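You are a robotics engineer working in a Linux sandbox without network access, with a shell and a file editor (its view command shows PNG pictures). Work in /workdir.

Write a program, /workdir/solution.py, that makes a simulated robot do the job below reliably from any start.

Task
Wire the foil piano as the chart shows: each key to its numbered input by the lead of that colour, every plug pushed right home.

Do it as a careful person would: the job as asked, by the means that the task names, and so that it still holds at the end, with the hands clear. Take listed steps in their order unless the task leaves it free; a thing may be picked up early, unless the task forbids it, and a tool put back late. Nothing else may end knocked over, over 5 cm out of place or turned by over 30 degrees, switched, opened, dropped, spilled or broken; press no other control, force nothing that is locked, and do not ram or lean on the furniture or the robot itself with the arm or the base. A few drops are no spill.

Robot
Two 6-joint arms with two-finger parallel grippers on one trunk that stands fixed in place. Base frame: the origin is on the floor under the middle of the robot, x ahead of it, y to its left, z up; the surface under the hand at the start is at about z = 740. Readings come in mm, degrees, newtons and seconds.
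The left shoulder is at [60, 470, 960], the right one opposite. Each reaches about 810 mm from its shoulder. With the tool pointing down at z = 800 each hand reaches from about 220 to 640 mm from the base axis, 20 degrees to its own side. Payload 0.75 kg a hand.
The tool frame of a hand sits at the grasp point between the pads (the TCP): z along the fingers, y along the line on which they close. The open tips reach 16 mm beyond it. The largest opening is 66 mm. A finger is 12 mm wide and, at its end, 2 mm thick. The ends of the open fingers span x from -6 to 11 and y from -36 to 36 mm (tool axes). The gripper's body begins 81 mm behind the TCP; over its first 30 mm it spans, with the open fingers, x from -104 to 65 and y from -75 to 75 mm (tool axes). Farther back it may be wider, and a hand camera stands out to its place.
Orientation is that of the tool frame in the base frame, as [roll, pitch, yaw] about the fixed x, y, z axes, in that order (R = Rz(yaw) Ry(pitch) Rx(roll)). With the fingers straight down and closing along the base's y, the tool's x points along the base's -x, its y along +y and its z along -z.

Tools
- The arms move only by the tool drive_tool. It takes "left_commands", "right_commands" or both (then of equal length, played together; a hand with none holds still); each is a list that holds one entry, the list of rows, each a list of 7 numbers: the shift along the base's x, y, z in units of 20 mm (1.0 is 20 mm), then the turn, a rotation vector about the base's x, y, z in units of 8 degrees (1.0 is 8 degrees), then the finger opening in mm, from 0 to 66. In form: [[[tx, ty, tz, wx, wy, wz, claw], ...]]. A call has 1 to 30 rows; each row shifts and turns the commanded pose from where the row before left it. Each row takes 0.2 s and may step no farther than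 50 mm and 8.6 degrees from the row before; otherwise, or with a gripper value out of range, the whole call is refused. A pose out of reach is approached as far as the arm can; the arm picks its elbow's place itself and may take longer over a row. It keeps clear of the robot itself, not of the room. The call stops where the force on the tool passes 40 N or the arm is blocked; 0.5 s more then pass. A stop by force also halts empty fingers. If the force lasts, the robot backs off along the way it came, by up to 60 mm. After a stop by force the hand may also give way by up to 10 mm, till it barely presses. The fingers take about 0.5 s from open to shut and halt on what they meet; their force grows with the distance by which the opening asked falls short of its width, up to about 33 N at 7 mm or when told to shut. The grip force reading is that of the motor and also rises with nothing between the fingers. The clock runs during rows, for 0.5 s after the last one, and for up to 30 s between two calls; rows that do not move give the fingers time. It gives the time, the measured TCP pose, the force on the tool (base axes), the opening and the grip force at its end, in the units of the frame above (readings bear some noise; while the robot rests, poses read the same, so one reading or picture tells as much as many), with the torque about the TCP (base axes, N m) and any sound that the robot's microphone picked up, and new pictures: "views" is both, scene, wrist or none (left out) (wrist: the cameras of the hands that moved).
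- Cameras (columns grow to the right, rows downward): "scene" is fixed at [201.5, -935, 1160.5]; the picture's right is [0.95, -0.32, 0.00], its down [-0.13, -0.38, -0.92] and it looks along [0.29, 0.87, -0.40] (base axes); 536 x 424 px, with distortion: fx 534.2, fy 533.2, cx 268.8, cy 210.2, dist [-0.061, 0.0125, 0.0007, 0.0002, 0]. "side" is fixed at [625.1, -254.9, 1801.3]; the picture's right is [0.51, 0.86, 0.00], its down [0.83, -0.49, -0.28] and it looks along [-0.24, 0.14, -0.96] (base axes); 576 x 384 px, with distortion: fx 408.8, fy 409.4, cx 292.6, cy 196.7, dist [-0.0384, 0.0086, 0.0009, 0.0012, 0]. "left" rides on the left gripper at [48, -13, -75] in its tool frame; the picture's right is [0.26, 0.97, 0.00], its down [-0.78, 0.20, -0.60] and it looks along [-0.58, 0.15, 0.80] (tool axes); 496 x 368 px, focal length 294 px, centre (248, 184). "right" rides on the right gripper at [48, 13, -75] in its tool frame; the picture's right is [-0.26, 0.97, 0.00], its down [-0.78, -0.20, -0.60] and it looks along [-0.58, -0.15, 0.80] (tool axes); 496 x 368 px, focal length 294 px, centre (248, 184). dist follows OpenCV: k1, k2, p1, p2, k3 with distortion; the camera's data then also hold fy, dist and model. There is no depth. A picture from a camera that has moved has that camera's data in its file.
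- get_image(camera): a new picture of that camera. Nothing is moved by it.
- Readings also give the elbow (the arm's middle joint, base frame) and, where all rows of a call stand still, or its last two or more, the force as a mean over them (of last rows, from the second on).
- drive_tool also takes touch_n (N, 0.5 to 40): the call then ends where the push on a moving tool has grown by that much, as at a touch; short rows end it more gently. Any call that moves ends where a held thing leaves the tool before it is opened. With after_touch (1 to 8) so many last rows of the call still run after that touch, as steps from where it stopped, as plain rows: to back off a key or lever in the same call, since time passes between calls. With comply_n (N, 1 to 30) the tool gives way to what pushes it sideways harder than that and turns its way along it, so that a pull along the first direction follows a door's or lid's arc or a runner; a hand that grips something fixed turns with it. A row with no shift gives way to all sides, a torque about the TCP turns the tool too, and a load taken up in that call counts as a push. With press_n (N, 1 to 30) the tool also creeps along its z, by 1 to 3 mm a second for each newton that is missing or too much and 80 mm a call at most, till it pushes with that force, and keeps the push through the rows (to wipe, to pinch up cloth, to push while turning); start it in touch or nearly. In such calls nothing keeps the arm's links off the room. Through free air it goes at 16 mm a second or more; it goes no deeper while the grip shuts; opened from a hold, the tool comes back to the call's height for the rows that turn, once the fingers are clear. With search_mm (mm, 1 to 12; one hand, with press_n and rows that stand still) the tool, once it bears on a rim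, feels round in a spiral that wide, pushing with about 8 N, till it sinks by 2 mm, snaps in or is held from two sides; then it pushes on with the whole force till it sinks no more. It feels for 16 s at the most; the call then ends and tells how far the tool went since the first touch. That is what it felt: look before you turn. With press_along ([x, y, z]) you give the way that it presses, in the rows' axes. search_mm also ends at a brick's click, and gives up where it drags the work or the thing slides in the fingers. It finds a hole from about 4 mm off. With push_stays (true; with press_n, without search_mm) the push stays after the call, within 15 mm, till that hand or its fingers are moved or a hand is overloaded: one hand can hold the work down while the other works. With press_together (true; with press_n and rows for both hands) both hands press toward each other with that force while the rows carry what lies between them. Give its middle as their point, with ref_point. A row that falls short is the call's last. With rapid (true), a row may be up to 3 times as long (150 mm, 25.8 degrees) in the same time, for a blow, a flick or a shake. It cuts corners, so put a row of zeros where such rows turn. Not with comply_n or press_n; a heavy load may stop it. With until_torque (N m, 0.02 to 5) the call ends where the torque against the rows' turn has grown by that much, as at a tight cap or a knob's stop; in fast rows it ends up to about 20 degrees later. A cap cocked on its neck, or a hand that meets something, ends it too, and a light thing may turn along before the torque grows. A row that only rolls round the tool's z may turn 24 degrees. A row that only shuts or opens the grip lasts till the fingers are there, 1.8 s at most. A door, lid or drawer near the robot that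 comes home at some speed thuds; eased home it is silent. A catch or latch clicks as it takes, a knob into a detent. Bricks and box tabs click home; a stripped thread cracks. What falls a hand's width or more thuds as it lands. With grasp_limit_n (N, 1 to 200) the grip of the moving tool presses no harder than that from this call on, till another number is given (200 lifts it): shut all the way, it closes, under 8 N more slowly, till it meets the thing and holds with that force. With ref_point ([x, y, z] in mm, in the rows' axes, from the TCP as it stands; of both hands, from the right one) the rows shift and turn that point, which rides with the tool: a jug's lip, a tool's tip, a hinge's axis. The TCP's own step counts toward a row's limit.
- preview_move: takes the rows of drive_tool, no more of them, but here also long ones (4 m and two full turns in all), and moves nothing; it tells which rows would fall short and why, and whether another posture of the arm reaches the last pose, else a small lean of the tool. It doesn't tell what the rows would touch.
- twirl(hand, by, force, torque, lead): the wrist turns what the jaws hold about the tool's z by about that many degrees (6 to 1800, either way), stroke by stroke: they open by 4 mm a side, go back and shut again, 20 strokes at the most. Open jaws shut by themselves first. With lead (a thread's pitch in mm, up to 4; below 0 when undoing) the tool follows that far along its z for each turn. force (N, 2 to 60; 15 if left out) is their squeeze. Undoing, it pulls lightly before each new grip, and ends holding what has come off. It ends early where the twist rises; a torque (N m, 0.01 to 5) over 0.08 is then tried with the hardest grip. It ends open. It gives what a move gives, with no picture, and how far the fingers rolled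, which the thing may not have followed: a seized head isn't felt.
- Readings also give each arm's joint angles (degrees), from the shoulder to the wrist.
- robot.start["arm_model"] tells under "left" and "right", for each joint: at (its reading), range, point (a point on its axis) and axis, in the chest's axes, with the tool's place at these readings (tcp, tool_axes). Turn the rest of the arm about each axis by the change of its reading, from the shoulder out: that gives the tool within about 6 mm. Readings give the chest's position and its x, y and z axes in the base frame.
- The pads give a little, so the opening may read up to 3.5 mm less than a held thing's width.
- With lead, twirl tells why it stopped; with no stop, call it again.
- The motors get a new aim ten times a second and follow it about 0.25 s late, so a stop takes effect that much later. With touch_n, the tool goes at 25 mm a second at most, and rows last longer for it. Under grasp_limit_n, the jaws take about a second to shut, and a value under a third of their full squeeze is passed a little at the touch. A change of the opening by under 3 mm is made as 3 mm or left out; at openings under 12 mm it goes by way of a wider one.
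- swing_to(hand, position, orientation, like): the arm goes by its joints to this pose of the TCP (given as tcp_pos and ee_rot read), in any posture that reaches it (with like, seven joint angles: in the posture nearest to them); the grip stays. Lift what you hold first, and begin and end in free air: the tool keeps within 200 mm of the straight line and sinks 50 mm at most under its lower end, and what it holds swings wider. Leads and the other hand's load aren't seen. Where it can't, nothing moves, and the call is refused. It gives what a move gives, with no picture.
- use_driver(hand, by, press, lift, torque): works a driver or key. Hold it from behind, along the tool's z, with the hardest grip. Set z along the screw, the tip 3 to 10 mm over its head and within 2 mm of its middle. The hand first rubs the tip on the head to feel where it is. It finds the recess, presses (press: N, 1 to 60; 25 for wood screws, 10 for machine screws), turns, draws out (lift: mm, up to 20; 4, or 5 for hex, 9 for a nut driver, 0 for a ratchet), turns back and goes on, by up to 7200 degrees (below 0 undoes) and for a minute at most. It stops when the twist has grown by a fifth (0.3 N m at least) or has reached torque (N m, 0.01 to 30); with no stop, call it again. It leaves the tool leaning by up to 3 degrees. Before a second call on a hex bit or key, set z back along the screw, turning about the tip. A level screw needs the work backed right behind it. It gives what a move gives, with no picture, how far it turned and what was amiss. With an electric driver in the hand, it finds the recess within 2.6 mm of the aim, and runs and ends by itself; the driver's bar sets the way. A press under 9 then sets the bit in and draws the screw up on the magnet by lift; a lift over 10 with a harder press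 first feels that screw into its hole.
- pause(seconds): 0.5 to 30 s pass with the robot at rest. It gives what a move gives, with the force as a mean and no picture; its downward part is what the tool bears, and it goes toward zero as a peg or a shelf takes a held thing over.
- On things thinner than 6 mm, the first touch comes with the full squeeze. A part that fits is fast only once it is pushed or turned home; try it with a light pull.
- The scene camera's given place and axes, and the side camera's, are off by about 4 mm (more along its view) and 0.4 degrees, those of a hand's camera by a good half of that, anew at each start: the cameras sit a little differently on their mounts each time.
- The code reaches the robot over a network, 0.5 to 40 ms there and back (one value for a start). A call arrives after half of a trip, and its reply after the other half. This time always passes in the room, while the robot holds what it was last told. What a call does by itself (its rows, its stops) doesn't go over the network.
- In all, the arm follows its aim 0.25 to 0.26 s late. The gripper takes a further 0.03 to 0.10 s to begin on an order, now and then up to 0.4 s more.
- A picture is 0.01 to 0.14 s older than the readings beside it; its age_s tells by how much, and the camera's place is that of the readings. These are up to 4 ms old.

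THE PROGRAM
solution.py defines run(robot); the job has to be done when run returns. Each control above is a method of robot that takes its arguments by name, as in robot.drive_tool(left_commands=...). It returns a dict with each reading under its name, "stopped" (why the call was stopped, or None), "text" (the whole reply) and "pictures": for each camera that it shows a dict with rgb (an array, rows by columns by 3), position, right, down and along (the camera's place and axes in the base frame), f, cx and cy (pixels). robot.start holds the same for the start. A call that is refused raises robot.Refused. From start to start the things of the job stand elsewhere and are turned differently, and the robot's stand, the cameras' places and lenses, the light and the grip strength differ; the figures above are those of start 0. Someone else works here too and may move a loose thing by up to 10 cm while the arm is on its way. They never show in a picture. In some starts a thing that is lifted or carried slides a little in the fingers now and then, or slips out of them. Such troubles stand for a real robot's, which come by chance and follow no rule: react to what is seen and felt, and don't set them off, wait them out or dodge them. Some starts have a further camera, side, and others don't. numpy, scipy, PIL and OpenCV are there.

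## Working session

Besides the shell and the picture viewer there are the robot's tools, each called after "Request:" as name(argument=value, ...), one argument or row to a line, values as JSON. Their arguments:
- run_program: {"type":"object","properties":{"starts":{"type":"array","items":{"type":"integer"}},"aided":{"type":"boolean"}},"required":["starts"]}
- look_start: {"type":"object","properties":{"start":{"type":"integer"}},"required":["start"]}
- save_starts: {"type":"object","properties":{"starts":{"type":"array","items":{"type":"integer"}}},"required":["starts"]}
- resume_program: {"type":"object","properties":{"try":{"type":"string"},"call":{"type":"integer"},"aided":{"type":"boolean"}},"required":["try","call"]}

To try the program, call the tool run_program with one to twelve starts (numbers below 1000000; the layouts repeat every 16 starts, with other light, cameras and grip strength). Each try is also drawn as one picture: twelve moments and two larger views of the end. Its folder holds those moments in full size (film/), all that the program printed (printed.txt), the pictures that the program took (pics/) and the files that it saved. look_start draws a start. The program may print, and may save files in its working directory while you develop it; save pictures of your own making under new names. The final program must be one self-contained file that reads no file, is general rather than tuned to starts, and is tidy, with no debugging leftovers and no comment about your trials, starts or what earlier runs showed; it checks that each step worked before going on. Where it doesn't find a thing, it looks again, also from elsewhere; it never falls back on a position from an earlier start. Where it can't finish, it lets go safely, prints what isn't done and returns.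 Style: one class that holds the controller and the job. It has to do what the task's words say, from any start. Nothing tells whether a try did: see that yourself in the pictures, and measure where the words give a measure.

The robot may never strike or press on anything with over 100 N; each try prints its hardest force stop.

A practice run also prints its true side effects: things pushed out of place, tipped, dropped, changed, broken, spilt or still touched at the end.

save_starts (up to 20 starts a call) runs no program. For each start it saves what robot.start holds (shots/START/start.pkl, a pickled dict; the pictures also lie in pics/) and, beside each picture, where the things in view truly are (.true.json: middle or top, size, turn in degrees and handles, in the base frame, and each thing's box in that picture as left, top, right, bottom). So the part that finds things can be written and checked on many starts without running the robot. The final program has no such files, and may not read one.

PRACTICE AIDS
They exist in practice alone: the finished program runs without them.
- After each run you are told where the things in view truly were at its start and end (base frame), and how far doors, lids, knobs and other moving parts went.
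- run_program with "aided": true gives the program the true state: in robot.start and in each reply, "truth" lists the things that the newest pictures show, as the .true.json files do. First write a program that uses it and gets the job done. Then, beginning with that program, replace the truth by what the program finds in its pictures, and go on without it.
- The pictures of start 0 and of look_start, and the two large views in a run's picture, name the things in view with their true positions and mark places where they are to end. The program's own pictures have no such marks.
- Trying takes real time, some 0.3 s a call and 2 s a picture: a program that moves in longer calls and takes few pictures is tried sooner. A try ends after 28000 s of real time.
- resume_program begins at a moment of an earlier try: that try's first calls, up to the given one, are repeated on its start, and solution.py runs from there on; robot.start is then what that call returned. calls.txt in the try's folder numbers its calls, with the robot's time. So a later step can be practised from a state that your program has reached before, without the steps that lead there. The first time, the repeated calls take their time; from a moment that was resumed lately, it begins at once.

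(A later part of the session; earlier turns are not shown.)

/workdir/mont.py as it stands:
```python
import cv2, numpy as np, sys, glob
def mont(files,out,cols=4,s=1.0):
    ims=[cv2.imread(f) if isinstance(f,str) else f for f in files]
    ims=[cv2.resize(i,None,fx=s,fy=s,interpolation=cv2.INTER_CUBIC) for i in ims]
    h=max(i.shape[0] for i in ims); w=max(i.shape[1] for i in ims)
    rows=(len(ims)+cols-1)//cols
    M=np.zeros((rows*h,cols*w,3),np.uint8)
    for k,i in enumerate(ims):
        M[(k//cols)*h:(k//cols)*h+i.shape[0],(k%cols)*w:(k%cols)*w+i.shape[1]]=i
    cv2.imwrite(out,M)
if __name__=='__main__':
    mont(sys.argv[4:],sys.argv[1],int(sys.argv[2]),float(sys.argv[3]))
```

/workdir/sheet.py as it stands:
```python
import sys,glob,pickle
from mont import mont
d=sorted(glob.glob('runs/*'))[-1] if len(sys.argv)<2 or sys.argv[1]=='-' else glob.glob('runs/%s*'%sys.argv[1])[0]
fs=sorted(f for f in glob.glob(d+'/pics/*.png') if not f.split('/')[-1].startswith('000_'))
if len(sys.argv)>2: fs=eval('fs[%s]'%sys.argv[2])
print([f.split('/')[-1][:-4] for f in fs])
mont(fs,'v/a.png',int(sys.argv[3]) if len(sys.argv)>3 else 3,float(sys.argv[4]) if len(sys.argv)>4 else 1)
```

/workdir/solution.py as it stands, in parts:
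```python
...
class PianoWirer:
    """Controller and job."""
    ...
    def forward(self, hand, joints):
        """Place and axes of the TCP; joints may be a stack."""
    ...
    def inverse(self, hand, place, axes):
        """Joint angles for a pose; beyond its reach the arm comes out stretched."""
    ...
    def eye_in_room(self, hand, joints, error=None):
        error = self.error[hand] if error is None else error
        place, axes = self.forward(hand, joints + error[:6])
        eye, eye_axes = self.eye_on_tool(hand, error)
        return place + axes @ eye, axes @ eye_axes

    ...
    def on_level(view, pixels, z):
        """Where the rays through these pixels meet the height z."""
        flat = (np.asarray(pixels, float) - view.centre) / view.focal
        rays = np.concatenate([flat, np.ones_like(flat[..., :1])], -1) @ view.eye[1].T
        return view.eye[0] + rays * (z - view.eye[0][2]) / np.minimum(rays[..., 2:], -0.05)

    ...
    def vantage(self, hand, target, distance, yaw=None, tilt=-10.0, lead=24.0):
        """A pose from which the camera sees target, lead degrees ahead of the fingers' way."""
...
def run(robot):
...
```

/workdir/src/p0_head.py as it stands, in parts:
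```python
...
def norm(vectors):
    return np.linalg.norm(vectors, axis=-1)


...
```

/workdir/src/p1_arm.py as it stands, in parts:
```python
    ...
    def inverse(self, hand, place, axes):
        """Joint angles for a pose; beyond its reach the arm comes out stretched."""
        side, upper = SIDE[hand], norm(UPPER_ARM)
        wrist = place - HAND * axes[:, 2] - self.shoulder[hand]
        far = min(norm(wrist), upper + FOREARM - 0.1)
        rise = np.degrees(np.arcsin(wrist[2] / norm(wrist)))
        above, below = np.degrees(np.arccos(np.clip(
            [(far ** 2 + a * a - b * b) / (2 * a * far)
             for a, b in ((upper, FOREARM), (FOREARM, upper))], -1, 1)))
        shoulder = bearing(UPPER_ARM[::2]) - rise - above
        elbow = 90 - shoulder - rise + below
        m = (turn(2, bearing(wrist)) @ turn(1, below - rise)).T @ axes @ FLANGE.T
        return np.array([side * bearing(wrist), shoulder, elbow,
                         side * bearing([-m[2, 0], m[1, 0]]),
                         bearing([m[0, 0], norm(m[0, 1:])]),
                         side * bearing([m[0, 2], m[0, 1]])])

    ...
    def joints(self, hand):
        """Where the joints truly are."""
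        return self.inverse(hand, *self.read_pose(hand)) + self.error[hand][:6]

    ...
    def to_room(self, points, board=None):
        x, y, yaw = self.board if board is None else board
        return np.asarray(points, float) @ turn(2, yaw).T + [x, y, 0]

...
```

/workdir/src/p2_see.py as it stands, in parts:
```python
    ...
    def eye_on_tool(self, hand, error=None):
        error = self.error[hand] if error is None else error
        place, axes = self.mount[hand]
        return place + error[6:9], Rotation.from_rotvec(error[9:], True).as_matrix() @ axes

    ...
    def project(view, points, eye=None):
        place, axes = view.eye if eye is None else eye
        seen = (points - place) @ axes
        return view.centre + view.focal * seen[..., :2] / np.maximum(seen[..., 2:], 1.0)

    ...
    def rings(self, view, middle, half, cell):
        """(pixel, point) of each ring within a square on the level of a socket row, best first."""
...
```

View /workdir/v/b.png

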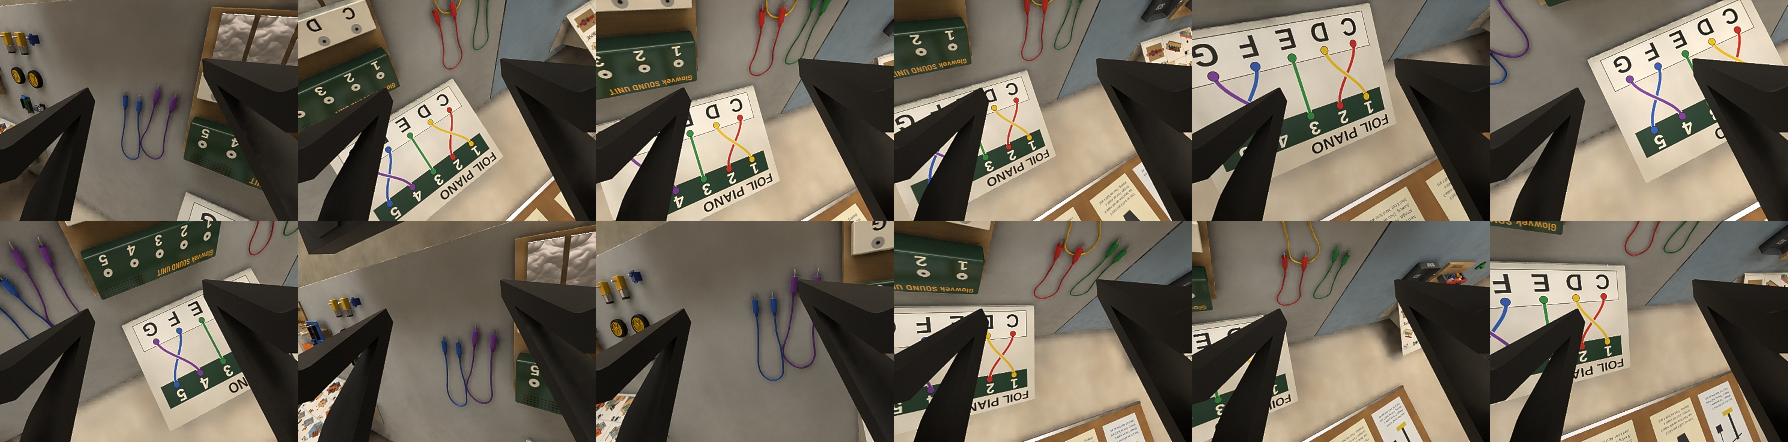

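View /workdir/v/a.png

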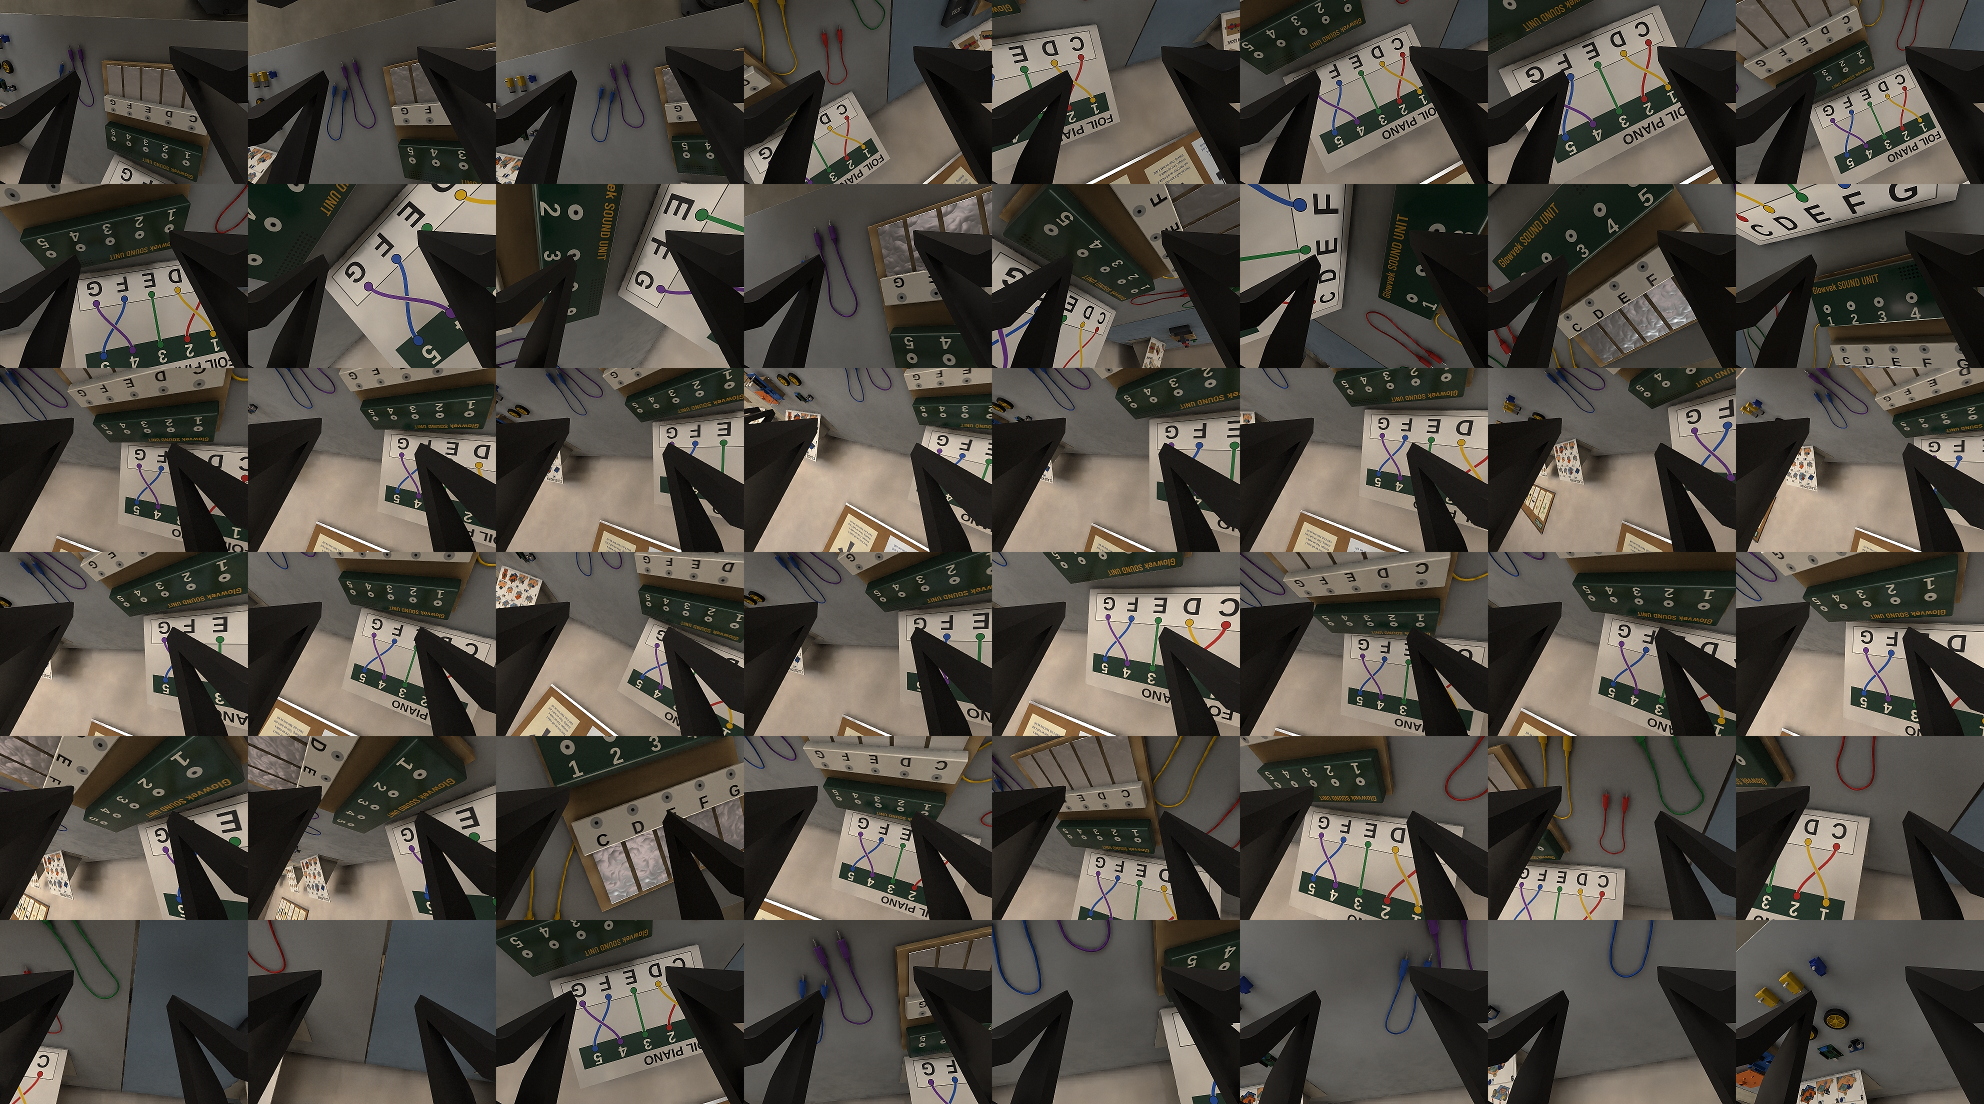

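```bash
cd /workdir && cat runs/010_start97/calls.txt | head -12; cat > ld.py <<'E'
import pickle,numpy as np,glob,sys,importlib,types
sys.path.insert(0,'/workdir')
import solution as S
from types import SimpleNamespace as NS
def load(run,mod=S):
    d=glob.glob('/workdir/runs/%s*'%run)[0] if not run.startswith('/') else run
    st,L=pickle.load(open(d+'/log.pkl','rb'))
    w=mod.PianoWirer.__new__(mod.PianoWirer); w.__dict__.update(st); w.sightings=[]; w.lying={}
    V=[NS(**v) for v in L]
    for v in V: v.eye=w.eye_in_room(v.hand,v.joints)
    return w,V
E
python3 - <<'E'
from ld import *
w,V=load('010_start97')
for v in V[:6]: print(v.joints,w.forward(v.hand,v.joints)[0],w.on_level(v,[248,68],780))
w.board=None
for x,y in((440,0),(350,0),(530,0)):
    p,R=w.vantage('right',np.array([x,y,780.]),300,yaw=0,tilt=0,lead=15); print(p,w.inverse('right',p,R))
E
```

```text
1 5.0 s drive_tool
2 9.5 s drive_tool
3 9.5 s get_image
4 11.3 s drive_tool
5 15.8 s drive_tool
6 15.8 s get_image
7 17.4 s drive_tool
8 19.5 s drive_tool
9 19.5 s get_image
10 21.1 s drive_tool
11 22.8 s drive_tool
12 22.8 s get_image
[ 56.7  41.1  43.7  -5.5 125.3  41.1] [ 315.3 -110.2 1002.2] [ 302. -228.  780.]
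[67.4 31.1 57.9 -8.9 53.8 68.2] [ 323.9   99.3 1033.7] [502.7 255.  780. ]
[ 66.3  39.2  53.4 -11.8  55.3  52.7] [348.5 104.6 974.9] [480.  209.6 780. ]
[ 69.   32.1  55.7 -13.   54.6  54.4] [ 321.   106.3 1039.5] [535.5 291.8 780. ]
[52.2 41.3 44.4 -8.8 53.6 37.6] [ 491.7   45.9 1018.4] [735.8 201.  780. ]
[41.1 20.2 73.7 -0.5 56.  41.6] [ 482.1 -103.1 1028.1] [648.7 -20.9 780. ]
[381.1 -15.8 988.4] [56.6 39.4 44.3 -5.3 90.2 41.3]
[289.   -0.  988.4] [66.8 32.4 56.7 -7.4 87.8 66.9]
[443.6 -23.2 977.9] [52.6 42.1 42.6 -9.8 82.6 37.8]
```

```bash
cd /workdir && sed -i 's/bearing(\[m\[0, 0\], norm(m\[0, 1:\])\])/bearing([m[0, 0], norm(m[1:, 0])])/' src/p1_arm.py && cat src/p0_head.py src/p1_arm.py src/p2_see.py src/dev0.py > solution.py && grep -n "norm(m" solution.py
```

```text
120:                         bearing([m[0, 0], norm(m[1:, 0])]),
337:        blur = max(0.2, 0.45 * norm(middle - view.eye[0]) / view.focal)
```

Request:
run_program(
  starts=[96,97,98],
  aided=true,
)

```text
start 96: the program ran to its end; ended at 163 s after 106 calls; force stops 0; side effects: none; picture: runs/011_start96/film.png
truly, at the start (base frame, mm): red patch lead middle [581.0, 135.0, 743.0]; red plug middle [478.0, 174.0, 746.0], turned 80.0 degrees; red plug middle [471.0, 134.0, 746.0], turned 80.0 degrees; yellow patch lead middle [452.0, 32.0, 743.0]; yellow plug middle [359.0, 90.0, 746.0], turned 69.0 degrees; yellow plug middle [344.0, 52.0, 746.0], turned 69.0 degrees; green patch lead middle [443.0, 263.0, 743.0]; green plug middle [338.0, 231.0, 746.0], turned 117.0 degrees; green plug middle [356.0, 196.0, 746.0], turned 117.0 degrees; blue patch lead middle [544.0, -499.0, 743.0]; blue plug middle [452.0, -439.0, 746.0], turned 67.0 degrees;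 blue plug middle [436.0, -475.0, 746.0], turned 67.0 degrees; purple patch lead middle [485.0, -388.0, 743.0]; purple plug middle [375.0, -386.0, 746.0], turned 99.0 degrees; purple plug middle [382.0, -425.0, 746.0], turned 99.0 degrees; foil piano middle [509.0, -148.0, 767.0], turned -84.0 degrees
truly, at the end (base frame, mm): red patch lead middle [581.0, 135.0, 743.0]; red plug middle [478.0, 174.0, 746.0], turned 80.0 degrees; red plug middle [471.0, 134.0, 746.0], turned 80.0 degrees; yellow patch lead middle [452.0, 32.0, 743.0]; yellow plug middle [359.0, 90.0, 746.0], turned 69.0 degrees; yellow plug middle [344.0, 52.0, 746.0], turned 69.0 degrees; green patch lead middle [443.0, 263.0, 743.0]; green plug middle [338.0, 231.0, 746.0], turned 117.0 degrees; green plug middle [356.0, 196.0, 746.0], turned 117.0 degrees; blue patch lead middle [544.0, -499.0, 743.0]; blue plug middle [452.0, -439.0, 746.0], turned 67.0 degrees; blue plug middle [436.0, -475.0, 746.0], turned 67.0 degrees; purple patch lead middle [485.0, -388.0, 743.0]; purple plug middle [375.0, -386.0, 746.0], turned 99.0 degrees; purple plug middle [382.0, -425.0, 746.0], turned 99.0 degrees; small servo middle [366.0, -765.0, 756.0], turned -90.0 degrees
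right True True views 2 10 rings 62 rms 0.33 max 0.70 [-0.   0.3 -0.2 -1.   0.  -1.5  0.2  0.6 -3.8 -0.1  0.  -0. ] [ 512.4 -152.6    5.5]
left True True views 28 34 rings 59 rms 0.24 max 0.81 [-1.4 -0.3  0.3  3.6  0.8 -0.5  1.5  1.   4.7 -0.1 -0.2 -0. ] [ 509.5 -149.2    6.2]
cpu 8.635393567 clock 162.7

start 97: the program ran to its end; ended at 134 s after 74 calls; force stops 0; side effects: none; picture: runs/011_start97/film.png
truly, at the start (base frame, mm): red patch lead middle [569.0, 294.0, 744.0]; red plug middle [462.0, 306.0, 749.0], turned 95.0 degrees; red plug middle [461.0, 262.0, 746.0], turned 100.0 degrees; yellow patch lead middle [407.0, 287.0, 743.0]; yellow plug middle [301.0, 256.0, 746.0], turned 117.0 degrees; yellow plug middle [319.0, 220.0, 746.0], turned 117.0 degrees; green patch lead middle [555.0, 400.0, 743.0]; green plug middle [454.0, 415.0, 746.0], turned 89.0 degrees; green plug middle [440.0, 379.0, 746.0], turned 98.0 degrees; blue patch lead middle [555.0, -301.0, 743.0]; blue plug middle [449.0, -270.0, 746.0], turned 84.0 degrees; blue plug middle [445.0, -310.0, 746.0], turned 84.0 degrees; purple patch lead middle [527.0, -229.0, 743.0]; purple plug middle [426.0, -185.0, 746.0], turned 77.0 degrees; purple plug middle [417.0, -224.0, 746.0], turned 77.0 degrees; foil piano middle [403.0, -1.0, 766.0], turned -94.0 degrees
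truly, at the end (base frame, mm): red patch lead middle [569.0, 294.0, 744.0]; red plug middle [462.0, 306.0, 749.0], turned 95.0 degrees; red plug middle [461.0, 262.0, 746.0], turned 100.0 degrees; yellow patch lead middle [407.0, 287.0, 743.0]; yellow plug middle [301.0, 256.0, 746.0], turned 117.0 degrees; yellow plug middle [319.0, 220.0, 746.0], turned 117.0 degrees; green patch lead middle [555.0, 400.0, 743.0]; green plug middle [454.0, 415.0, 746.0], turned 89.0 degrees; green plug middle [440.0, 379.0, 746.0], turned 98.0 degrees; blue patch lead middle [555.0, -301.0, 743.0]; blue plug middle [449.0, -270.0, 746.0], turned 84.0 degrees; blue plug middle [445.0, -310.0, 746.0], turned 84.0 degrees; purple patch lead middle [527.0, -229.0, 743.0]; purple plug middle [426.0, -185.0, 746.0], turned 77.0 degrees; purple plug middle [417.0, -224.0, 746.0], turned 77.0 degrees; small servo middle [316.0, -615.0, 756.0], turned -90.0 degrees
right True True views 1 9 rings 62 rms 0.24 max 0.65 [-0.  -0.   0.2 -1.  -0.3  1.1  0.4  1.9 -0.6 -0.1  0.1 -0. ] [408.8  -4.8  -4.4]
left True True views 10 18 rings 68 rms 0.32 max 1.21 [-0.3  0.2 -0.5  1.7 -1.5 -0.9 -1.9  0.2 -4.1  0.1 -0.1  0. ] [410.   -5.9  -4.4]
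cpu 3.6622370239999995 clock 133.8

start 98: the program ran to its end; ended at 129 s after 70 calls; force stops 0; side effects: none; picture: runs/011_start98/film.png
truly, at the start (base frame, mm): red patch lead middle [457.0, 213.0, 743.0]; red plug middle [350.0, 194.0, 746.0], turned 113.0 degrees; red plug middle [362.0, 155.0, 746.0], turned 112.0 degrees; yellow patch lead middle [514.0, 9.0, 743.0]; yellow plug middle [406.0, 32.0, 746.0], turned 89.0 degrees; yellow plug middle [405.0, -8.0, 746.0], turned 89.0 degrees; green patch lead middle [534.0, 279.0, 744.0]; green plug middle [423.0, 287.0, 746.0], turned 97.0 degrees; green plug middle [430.0, 240.0, 747.0], turned 101.0 degrees; blue patch lead middle [444.0, -517.0, 744.0]; blue plug middle [346.0, -466.0, 746.0], turned 74.0 degrees; blue plug middle [334.0, -505.0, 746.0], turned 72.0 degrees; purple patch lead middle [388.0, -447.0, 743.0]; purple plug middle [301.0, -372.0, 746.0], turned 59.0 degrees; purple plug middle [289.0, -412.0, 746.0], turned 56.0 degrees; foil piano middle [438.0, -179.0, 766.0], turned -87.0 degrees
truly, at the end (base frame, mm): red patch lead middle [457.0, 213.0, 743.0]; red plug middle [350.0, 194.0, 746.0], turned 113.0 degrees; red plug middle [362.0, 155.0, 746.0], turned 112.0 degrees; yellow patch lead middle [514.0, 9.0, 743.0]; yellow plug middle [406.0, 32.0, 746.0], turned 89.0 degrees; yellow plug middle [405.0, -8.0, 746.0], turned 89.0 degrees; green patch lead middle [534.0, 279.0, 744.0]; green plug middle [423.0, 287.0, 746.0], turned 97.0 degrees; green plug middle [430.0, 240.0, 747.0], turned 101.0 degrees; blue patch lead middle [444.0, -517.0, 744.0]; blue plug middle [346.0, -466.0, 746.0], turned 74.0 degrees; blue plug middle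 [334.0, -505.0, 746.0], turned 72.0 degrees; purple patch lead middle [388.0, -447.0, 743.0]; purple plug middle [301.0, -372.0, 746.0], turned 59.0 degrees; purple plug middle [289.0, -412.0, 746.0], turned 56.0 degrees; rover wheel middle [441.0, -820.0, 747.0], turned -90.0 degrees
right True True views 2 10 rings 62 rms 0.94 max 2.46 [-0.  -0.3  0.4  1.  -0.1  0.8  1.3  1.3  0.3  0.3  0.1  0. ] [ 436.6 -177.5    3.1]
left True True views 11 17 rings 58 rms 0.33 max 0.64 [ 0.3  0.2  0.  -0.1 -0.9  1.1 -0.6  0.3  0.2 -0.  -0.3 -0. ] [ 438.9 -180.     2.4]
cpu 3.78868717 clock 128.8
```

```bash
cd /workdir && cat > t3.py <<'E'
from ld import *
np.set_printoptions(precision=2)
w,V=load(sys.argv[1]); print(w.error)
for v in V:
    if v.tag not in('cal','find'): continue
    out=[]
    for k,p in enumerate(w.to_room(S.SOCKETS)):
        if S.norm(p-v.eye[0])<450:
            for px,at in w.rings(v,p,5,.4)[:1]: out.append(at-p)
    if out: print(v.n,v.hand,v.tag,len(out),v.joints.round(),np.mean(out,0)[:2],np.std(out,0)[:2],[t['centre'] for t in v.truth if 'piano' in t['name']])
E
python3 t3.py 011_start98;python3 t3.py 011_start97;  python3 sheet.py 011_start98 '0:32' 8 0.5
```

```text
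{'left': array([ 0.25,  0.18,  0.01, -0.1 , -0.9 ,  1.12, -0.56,  0.3 ,  0.2 , -0.05, -0.34, -0.01]), 'right': array([-0.42, -0.39,  0.45,  0.98, -0.16,  1.05,  1.6 ,  1.21,  0.76,  0.23, -0.02,  0.  ])}
0 right find 7 [57. 40. 45. -5. 90. 41.] [0.34 0.27] [0.06 0.09] [[438.0, -179.0, 766.0]]
1 right find 8 [43. 24. 73. -0. 82. 43.] [-0.12  0.08] [0.02 0.06] [[438.0, -179.0, 766.0]]
2 right cal 8 [42. 14. 98. -7. 60. 34.] [-0.24 -0.04] [0.07 0.14] [[438.0, -179.0, 766.0]]
3 right cal 5 [31. 28. 83.  3. 73. 55.] [-0.1  0.2] [0.05 0.04] [[438.0, -179.0, 766.0]]
4 right cal 4 [ 42.  30.  83. -16.  70. 107.] [0.01 0.07] [0.21 0.27] [[438.0, -179.0, 766.0]]
5 right cal 7 [28. 42. 61.  4. 95. 12.] [-0.03  0.05] [0.04 0.09] [[438.0, -179.0, 766.0]]
6 right cal 7 [ 20.  16. 106.  23.  49. -71.] [-0.03 -0.26] [0.15 0.19] [[438.0, -179.0, 766.0]]
7 right cal 10 [ 37.  30.  82. -16.  71. -69.] [0.96 1.03] [0.24 0.7 ] [[438.0, -179.0, 766.0]]
8 right cal 7 [  38.   20.  100.  -22.   52. -111.] [-0.19 -0.53] [0.11 0.41] [[438.0, -179.0, 766.0]]
9 right cal 6 [  23.   48.   51.    6.   96. -158.] [-0.25 -0.37] [0.14 0.31] [[438.0, -179.0, 766.0]]
10 left find 9 [ 73.  44.  53. -25.  63.  50.] [-0.17 -0.12] [0.15 0.07] [[438.0, -179.0, 766.0]]
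11 left cal 9 [ 65.  46.  46. -11.  66.  27.] [ 0.02 -0.07] [0.14 0.05] [[438.0, -179.0, 766.0]]
12 left cal 9 [ 68.  55.  37. -22.  72.  50.] [0.19 0.04] [0.11 0.1 ] [[438.0, -179.0, 766.0]]
13 left cal 7 [ 63.  51.  43. -13.  67.  36.] [-0.37  0.27] [0.13 0.06] [[438.0, -179.0, 766.0]]
14 left cal 9 [ 51.  54.  43.  13.  58. -29.] [-0.33 -0.12] [0.08 0.12] [[438.0, -179.0, 766.0]]
15 left cal 10 [ 49.  50.  49.  15.  61. -37.] [0.28 0.08] [0.03 0.16] [[438.0, -179.0, 766.0]]
16 left cal 5 [  63.   60.   31.  -22.   65. -139.] [-0.03  0.01] [0.04 0.2 ] [[438.0, -179.0, 766.0]]
{'left': array([-0.26,  0.2 , -0.51,  1.73, -1.51, -0.94, -1.92,  0.2 , -4.12,  0.1 , -0.05,  0.01]), 'right': array([-0.16, -0.02,  0.18, -0.96, -0.34,  1.02,  0.4 ,  1.89, -0.7 , -0.1 ,  0.12, -0.  ])}
0 right find 7 [57. 39. 45. -5. 90. 41.] [-0.22 -0.06] [0.08 0.03] [[403.0, -1.0, 766.0]]
1 right cal 8 [59. 36. 62. -7. 75. 50.] [0.21 0.06] [0.06 0.04] [[403.0, -1.0, 766.0]]
2 right cal 5 [49. 46. 50.  5. 87. 73.] [0.03 0.03] [0.05 0.04] [[403.0, -1.0, 766.0]]
3 right cal 5 [ 58.  49.  49. -14.  86. 104.] [-0.04  0.18] [0.11 0.07] [[403.0, -1.0, 766.0]]
4 right cal 7 [46. 52. 40.  8. 97. 31.] [-0.01 -0.1 ] [0.04 0.05] [[403.0, -1.0, 766.0]]
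5 right cal 9 [ 41.  26.  91.  18.  48. -44.] [-0.01 -0.1 ] [0.09 0.07] [[403.0, -1.0, 766.0]]
6 right cal 9 [ 49.  46.  54.  -5.  84. -62.] [-0.03  0.06] [0.16 0.1 ] [[403.0, -1.0, 766.0]]
7 right cal 6 [  55.   39.   67.  -18.   71. -101.] [0.1  0.01] [0.04 0.05] [[403.0, -1.0, 766.0]]
8 right cal 6 [  44.   46.   49.    1.   85. -136.] [-0.16  0.08] [0.06 0.06] [[403.0, -1.0, 766.0]]
9 left find 9 [62. 41. 44. -8. 93. 61.] [0.25 0.01] [0.1  0.07] [[403.0, -1.0, 766.0]]
10 left cal 8 [59. 39. 58. -9. 78. 51.] [-0.17 -0.08] [0.06 0.07] [[403.0, -1.0, 766.0]]
11 left cal 5 [54. 46. 51. -5. 85. 79.] [0.09 0.06] [0.13 0.09] [[403.0, -1.0, 766.0]]
12 left cal 5 [ 55.  52.  43. -10.  89. 101.] [0.03 0.08] [0.12 0.14] [[403.0, -1.0, 766.0]]
13 left cal 7 [49. 46. 52.  1. 86. 35.] [ 0.03 -0.09] [0.07 0.08] [[403.0, -1.0, 766.0]]
14 left cal 9 [ 44.  29.  87.  12.  50. -39.] [0.01 0.09] [0.09 0.2 ] [[403.0, -1.0, 766.0]]
15 left cal 10 [ 49.  52.  42.  -8.  90. -60.] [0.09 0.25] [0.07 0.16] [[403.0, -1.0, 766.0]]
16 left cal 7 [ 55.  43.  59. -21.  76. -99.] [-0.02  0.14] [0.33 0.11] [[403.0, -1.0, 766.0]]
17 left cal 8 [  45.   51.   41.   -2.   90. -119.] [-0.1  -0.23] [0.04 0.12] [[403.0, -1.0, 766.0]]
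['004_right', '007_right', '009_right', '012_right', '015_right', '018_right', '021_right', '024_right', '027_right', '030_right', '037_left', '039_left', '042_left', '044_left', '048_left', '050_left', '053_left', '056_left', '058_left', '060_left', '063_left', '065_left', '068_left', '070_left', '074_right', '077_right', '079_right', '081_right', '084_right', '086_right', '088_right']
```

View /workdir/v/a.png

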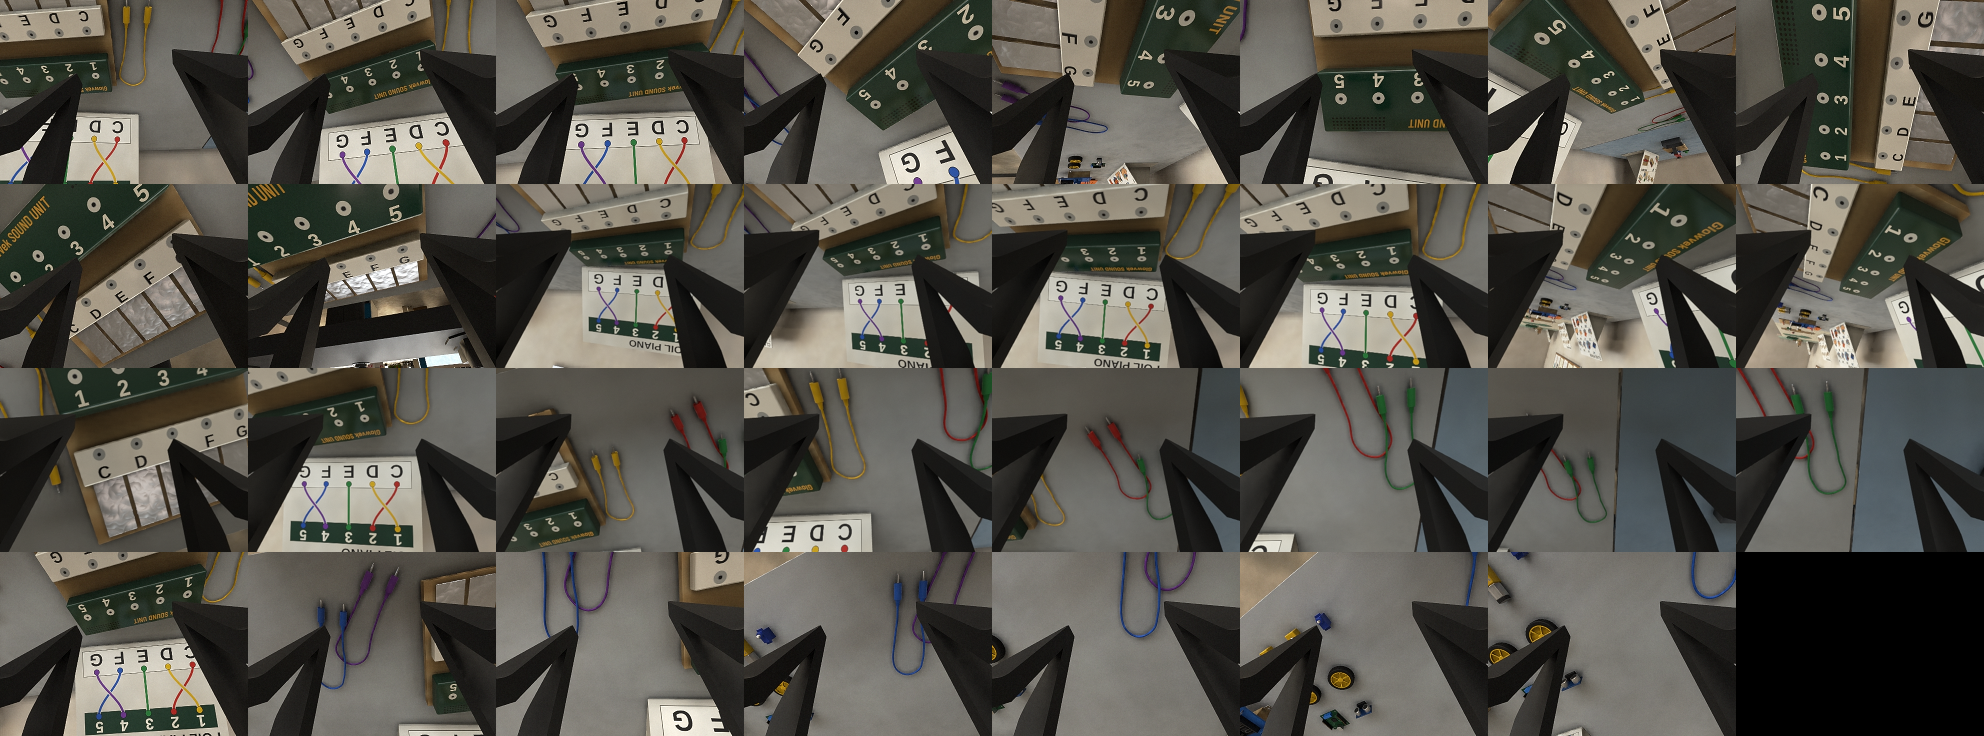

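```bash
cd /workdir && cat > t4.py <<'E'
from ld import *
import cv2
from mont import mont
ims=[]
def outline(w,v,opening):
    eye=w.eye_on_tool(v.hand); out=[]
    for s in(-1,1):
        P=np.array([[-7,0,16],[8,0,17],[8,3,17],[30,40,-25],[20,45,-48],[-22,0,-50]],float)
        P[:,1]=(P[:,1]+opening/2)*s
        out.append(w.project(v,P,eye))
    return out
for run in('011_start96','011_start97','011_start98'):
    w,V=load(run)
    for h in('left','right'):
        vs=[v for v in V if v.hand==h]; im=np.percentile([v.rgb for v in vs],90,axis=0).astype(np.uint8)[...,::-1].copy()
        for o in outline(w,vs[0],66): cv2.polylines(im,[o.round().astype(np.int32)],True,(0,0,255))
        ims.append(im)
for n,op in(('008',40),('010',30),('012',24),('014',12)):
    import json
    im=cv2.imread(f'runs/002_start0/pics/{n}_right.png'); j=json.load(open(f'runs/002_start0/pics/{n}_right.json'))
    v=NS(hand='right',focal=j['f'],centre=np.array([j['cx'],j['cy']])); w.error['right']*=0; w.mount['right']=S.PianoWirer(NS(start=pickle.load(open('shots/0/start.pkl','rb')))).mount['right']
    for o in outline(w,v,op): cv2.polylines(im,[o.round().astype(np.int32)],True,(0,0,255))
    ims.append(np.clip(im*1.5,0,255).astype(np.uint8))
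mont(ims,'v/a.png',4,1)
E
python3 t4.py; cat exp/e1.py | head -20
```

```text
def run(robot):
    x=X(robot)
    print([a for a in dir(robot) if not a.startswith('_')])
    h='right'
    r=x.rows(h,[0,0,0],np.eye(3),hold=2); x.show(h,'still'); print(r['text']); print(r.keys())
    for i in range(3):
        x.rows(h,[0,0,0],np.eye(3),hold=2); x.show(h,'still')
    r=x.pic(h,'open'); print(r['text'],r.keys())
    for op in (40,24,12,0):
        x.rows(h,[0,0,0],np.eye(3),op=op,hold=3); x.show(h); x.pic(h,'op%d'%op)
    x.op[h]=66
    x.go(h,[480,-160,930],tool(0,-30)); x.pic(h,'top')
    x.go(h,[500,-200,860],tool(0,-30)); x.pic(h,'top')
    x.go(h,[500,-120,860],tool(20,-20)); x.pic(h,'top')
    x.go(h,[480,-160,850],tool(0,0)); x.pic(h,'down')
    x.go(h,[520,-160,850],tool(0,30)); x.pic(h,'t30'); x.pic('scene');x.pic('side')
    x.go(h,[540,-160,840],tool(0,50)); x.pic(h,'t50'); x.pic('scene');x.pic('side')
    x.go(h,[400,-300,900],tool(0,0)); 
    x.go(h,[385,-386,800],tool(9,-35),op=30); x.pic(h,'plug')
    x.go(h,[378,-386,775],tool(9,-35)); x.pic(h,'plug'); x.pic('scene')
```

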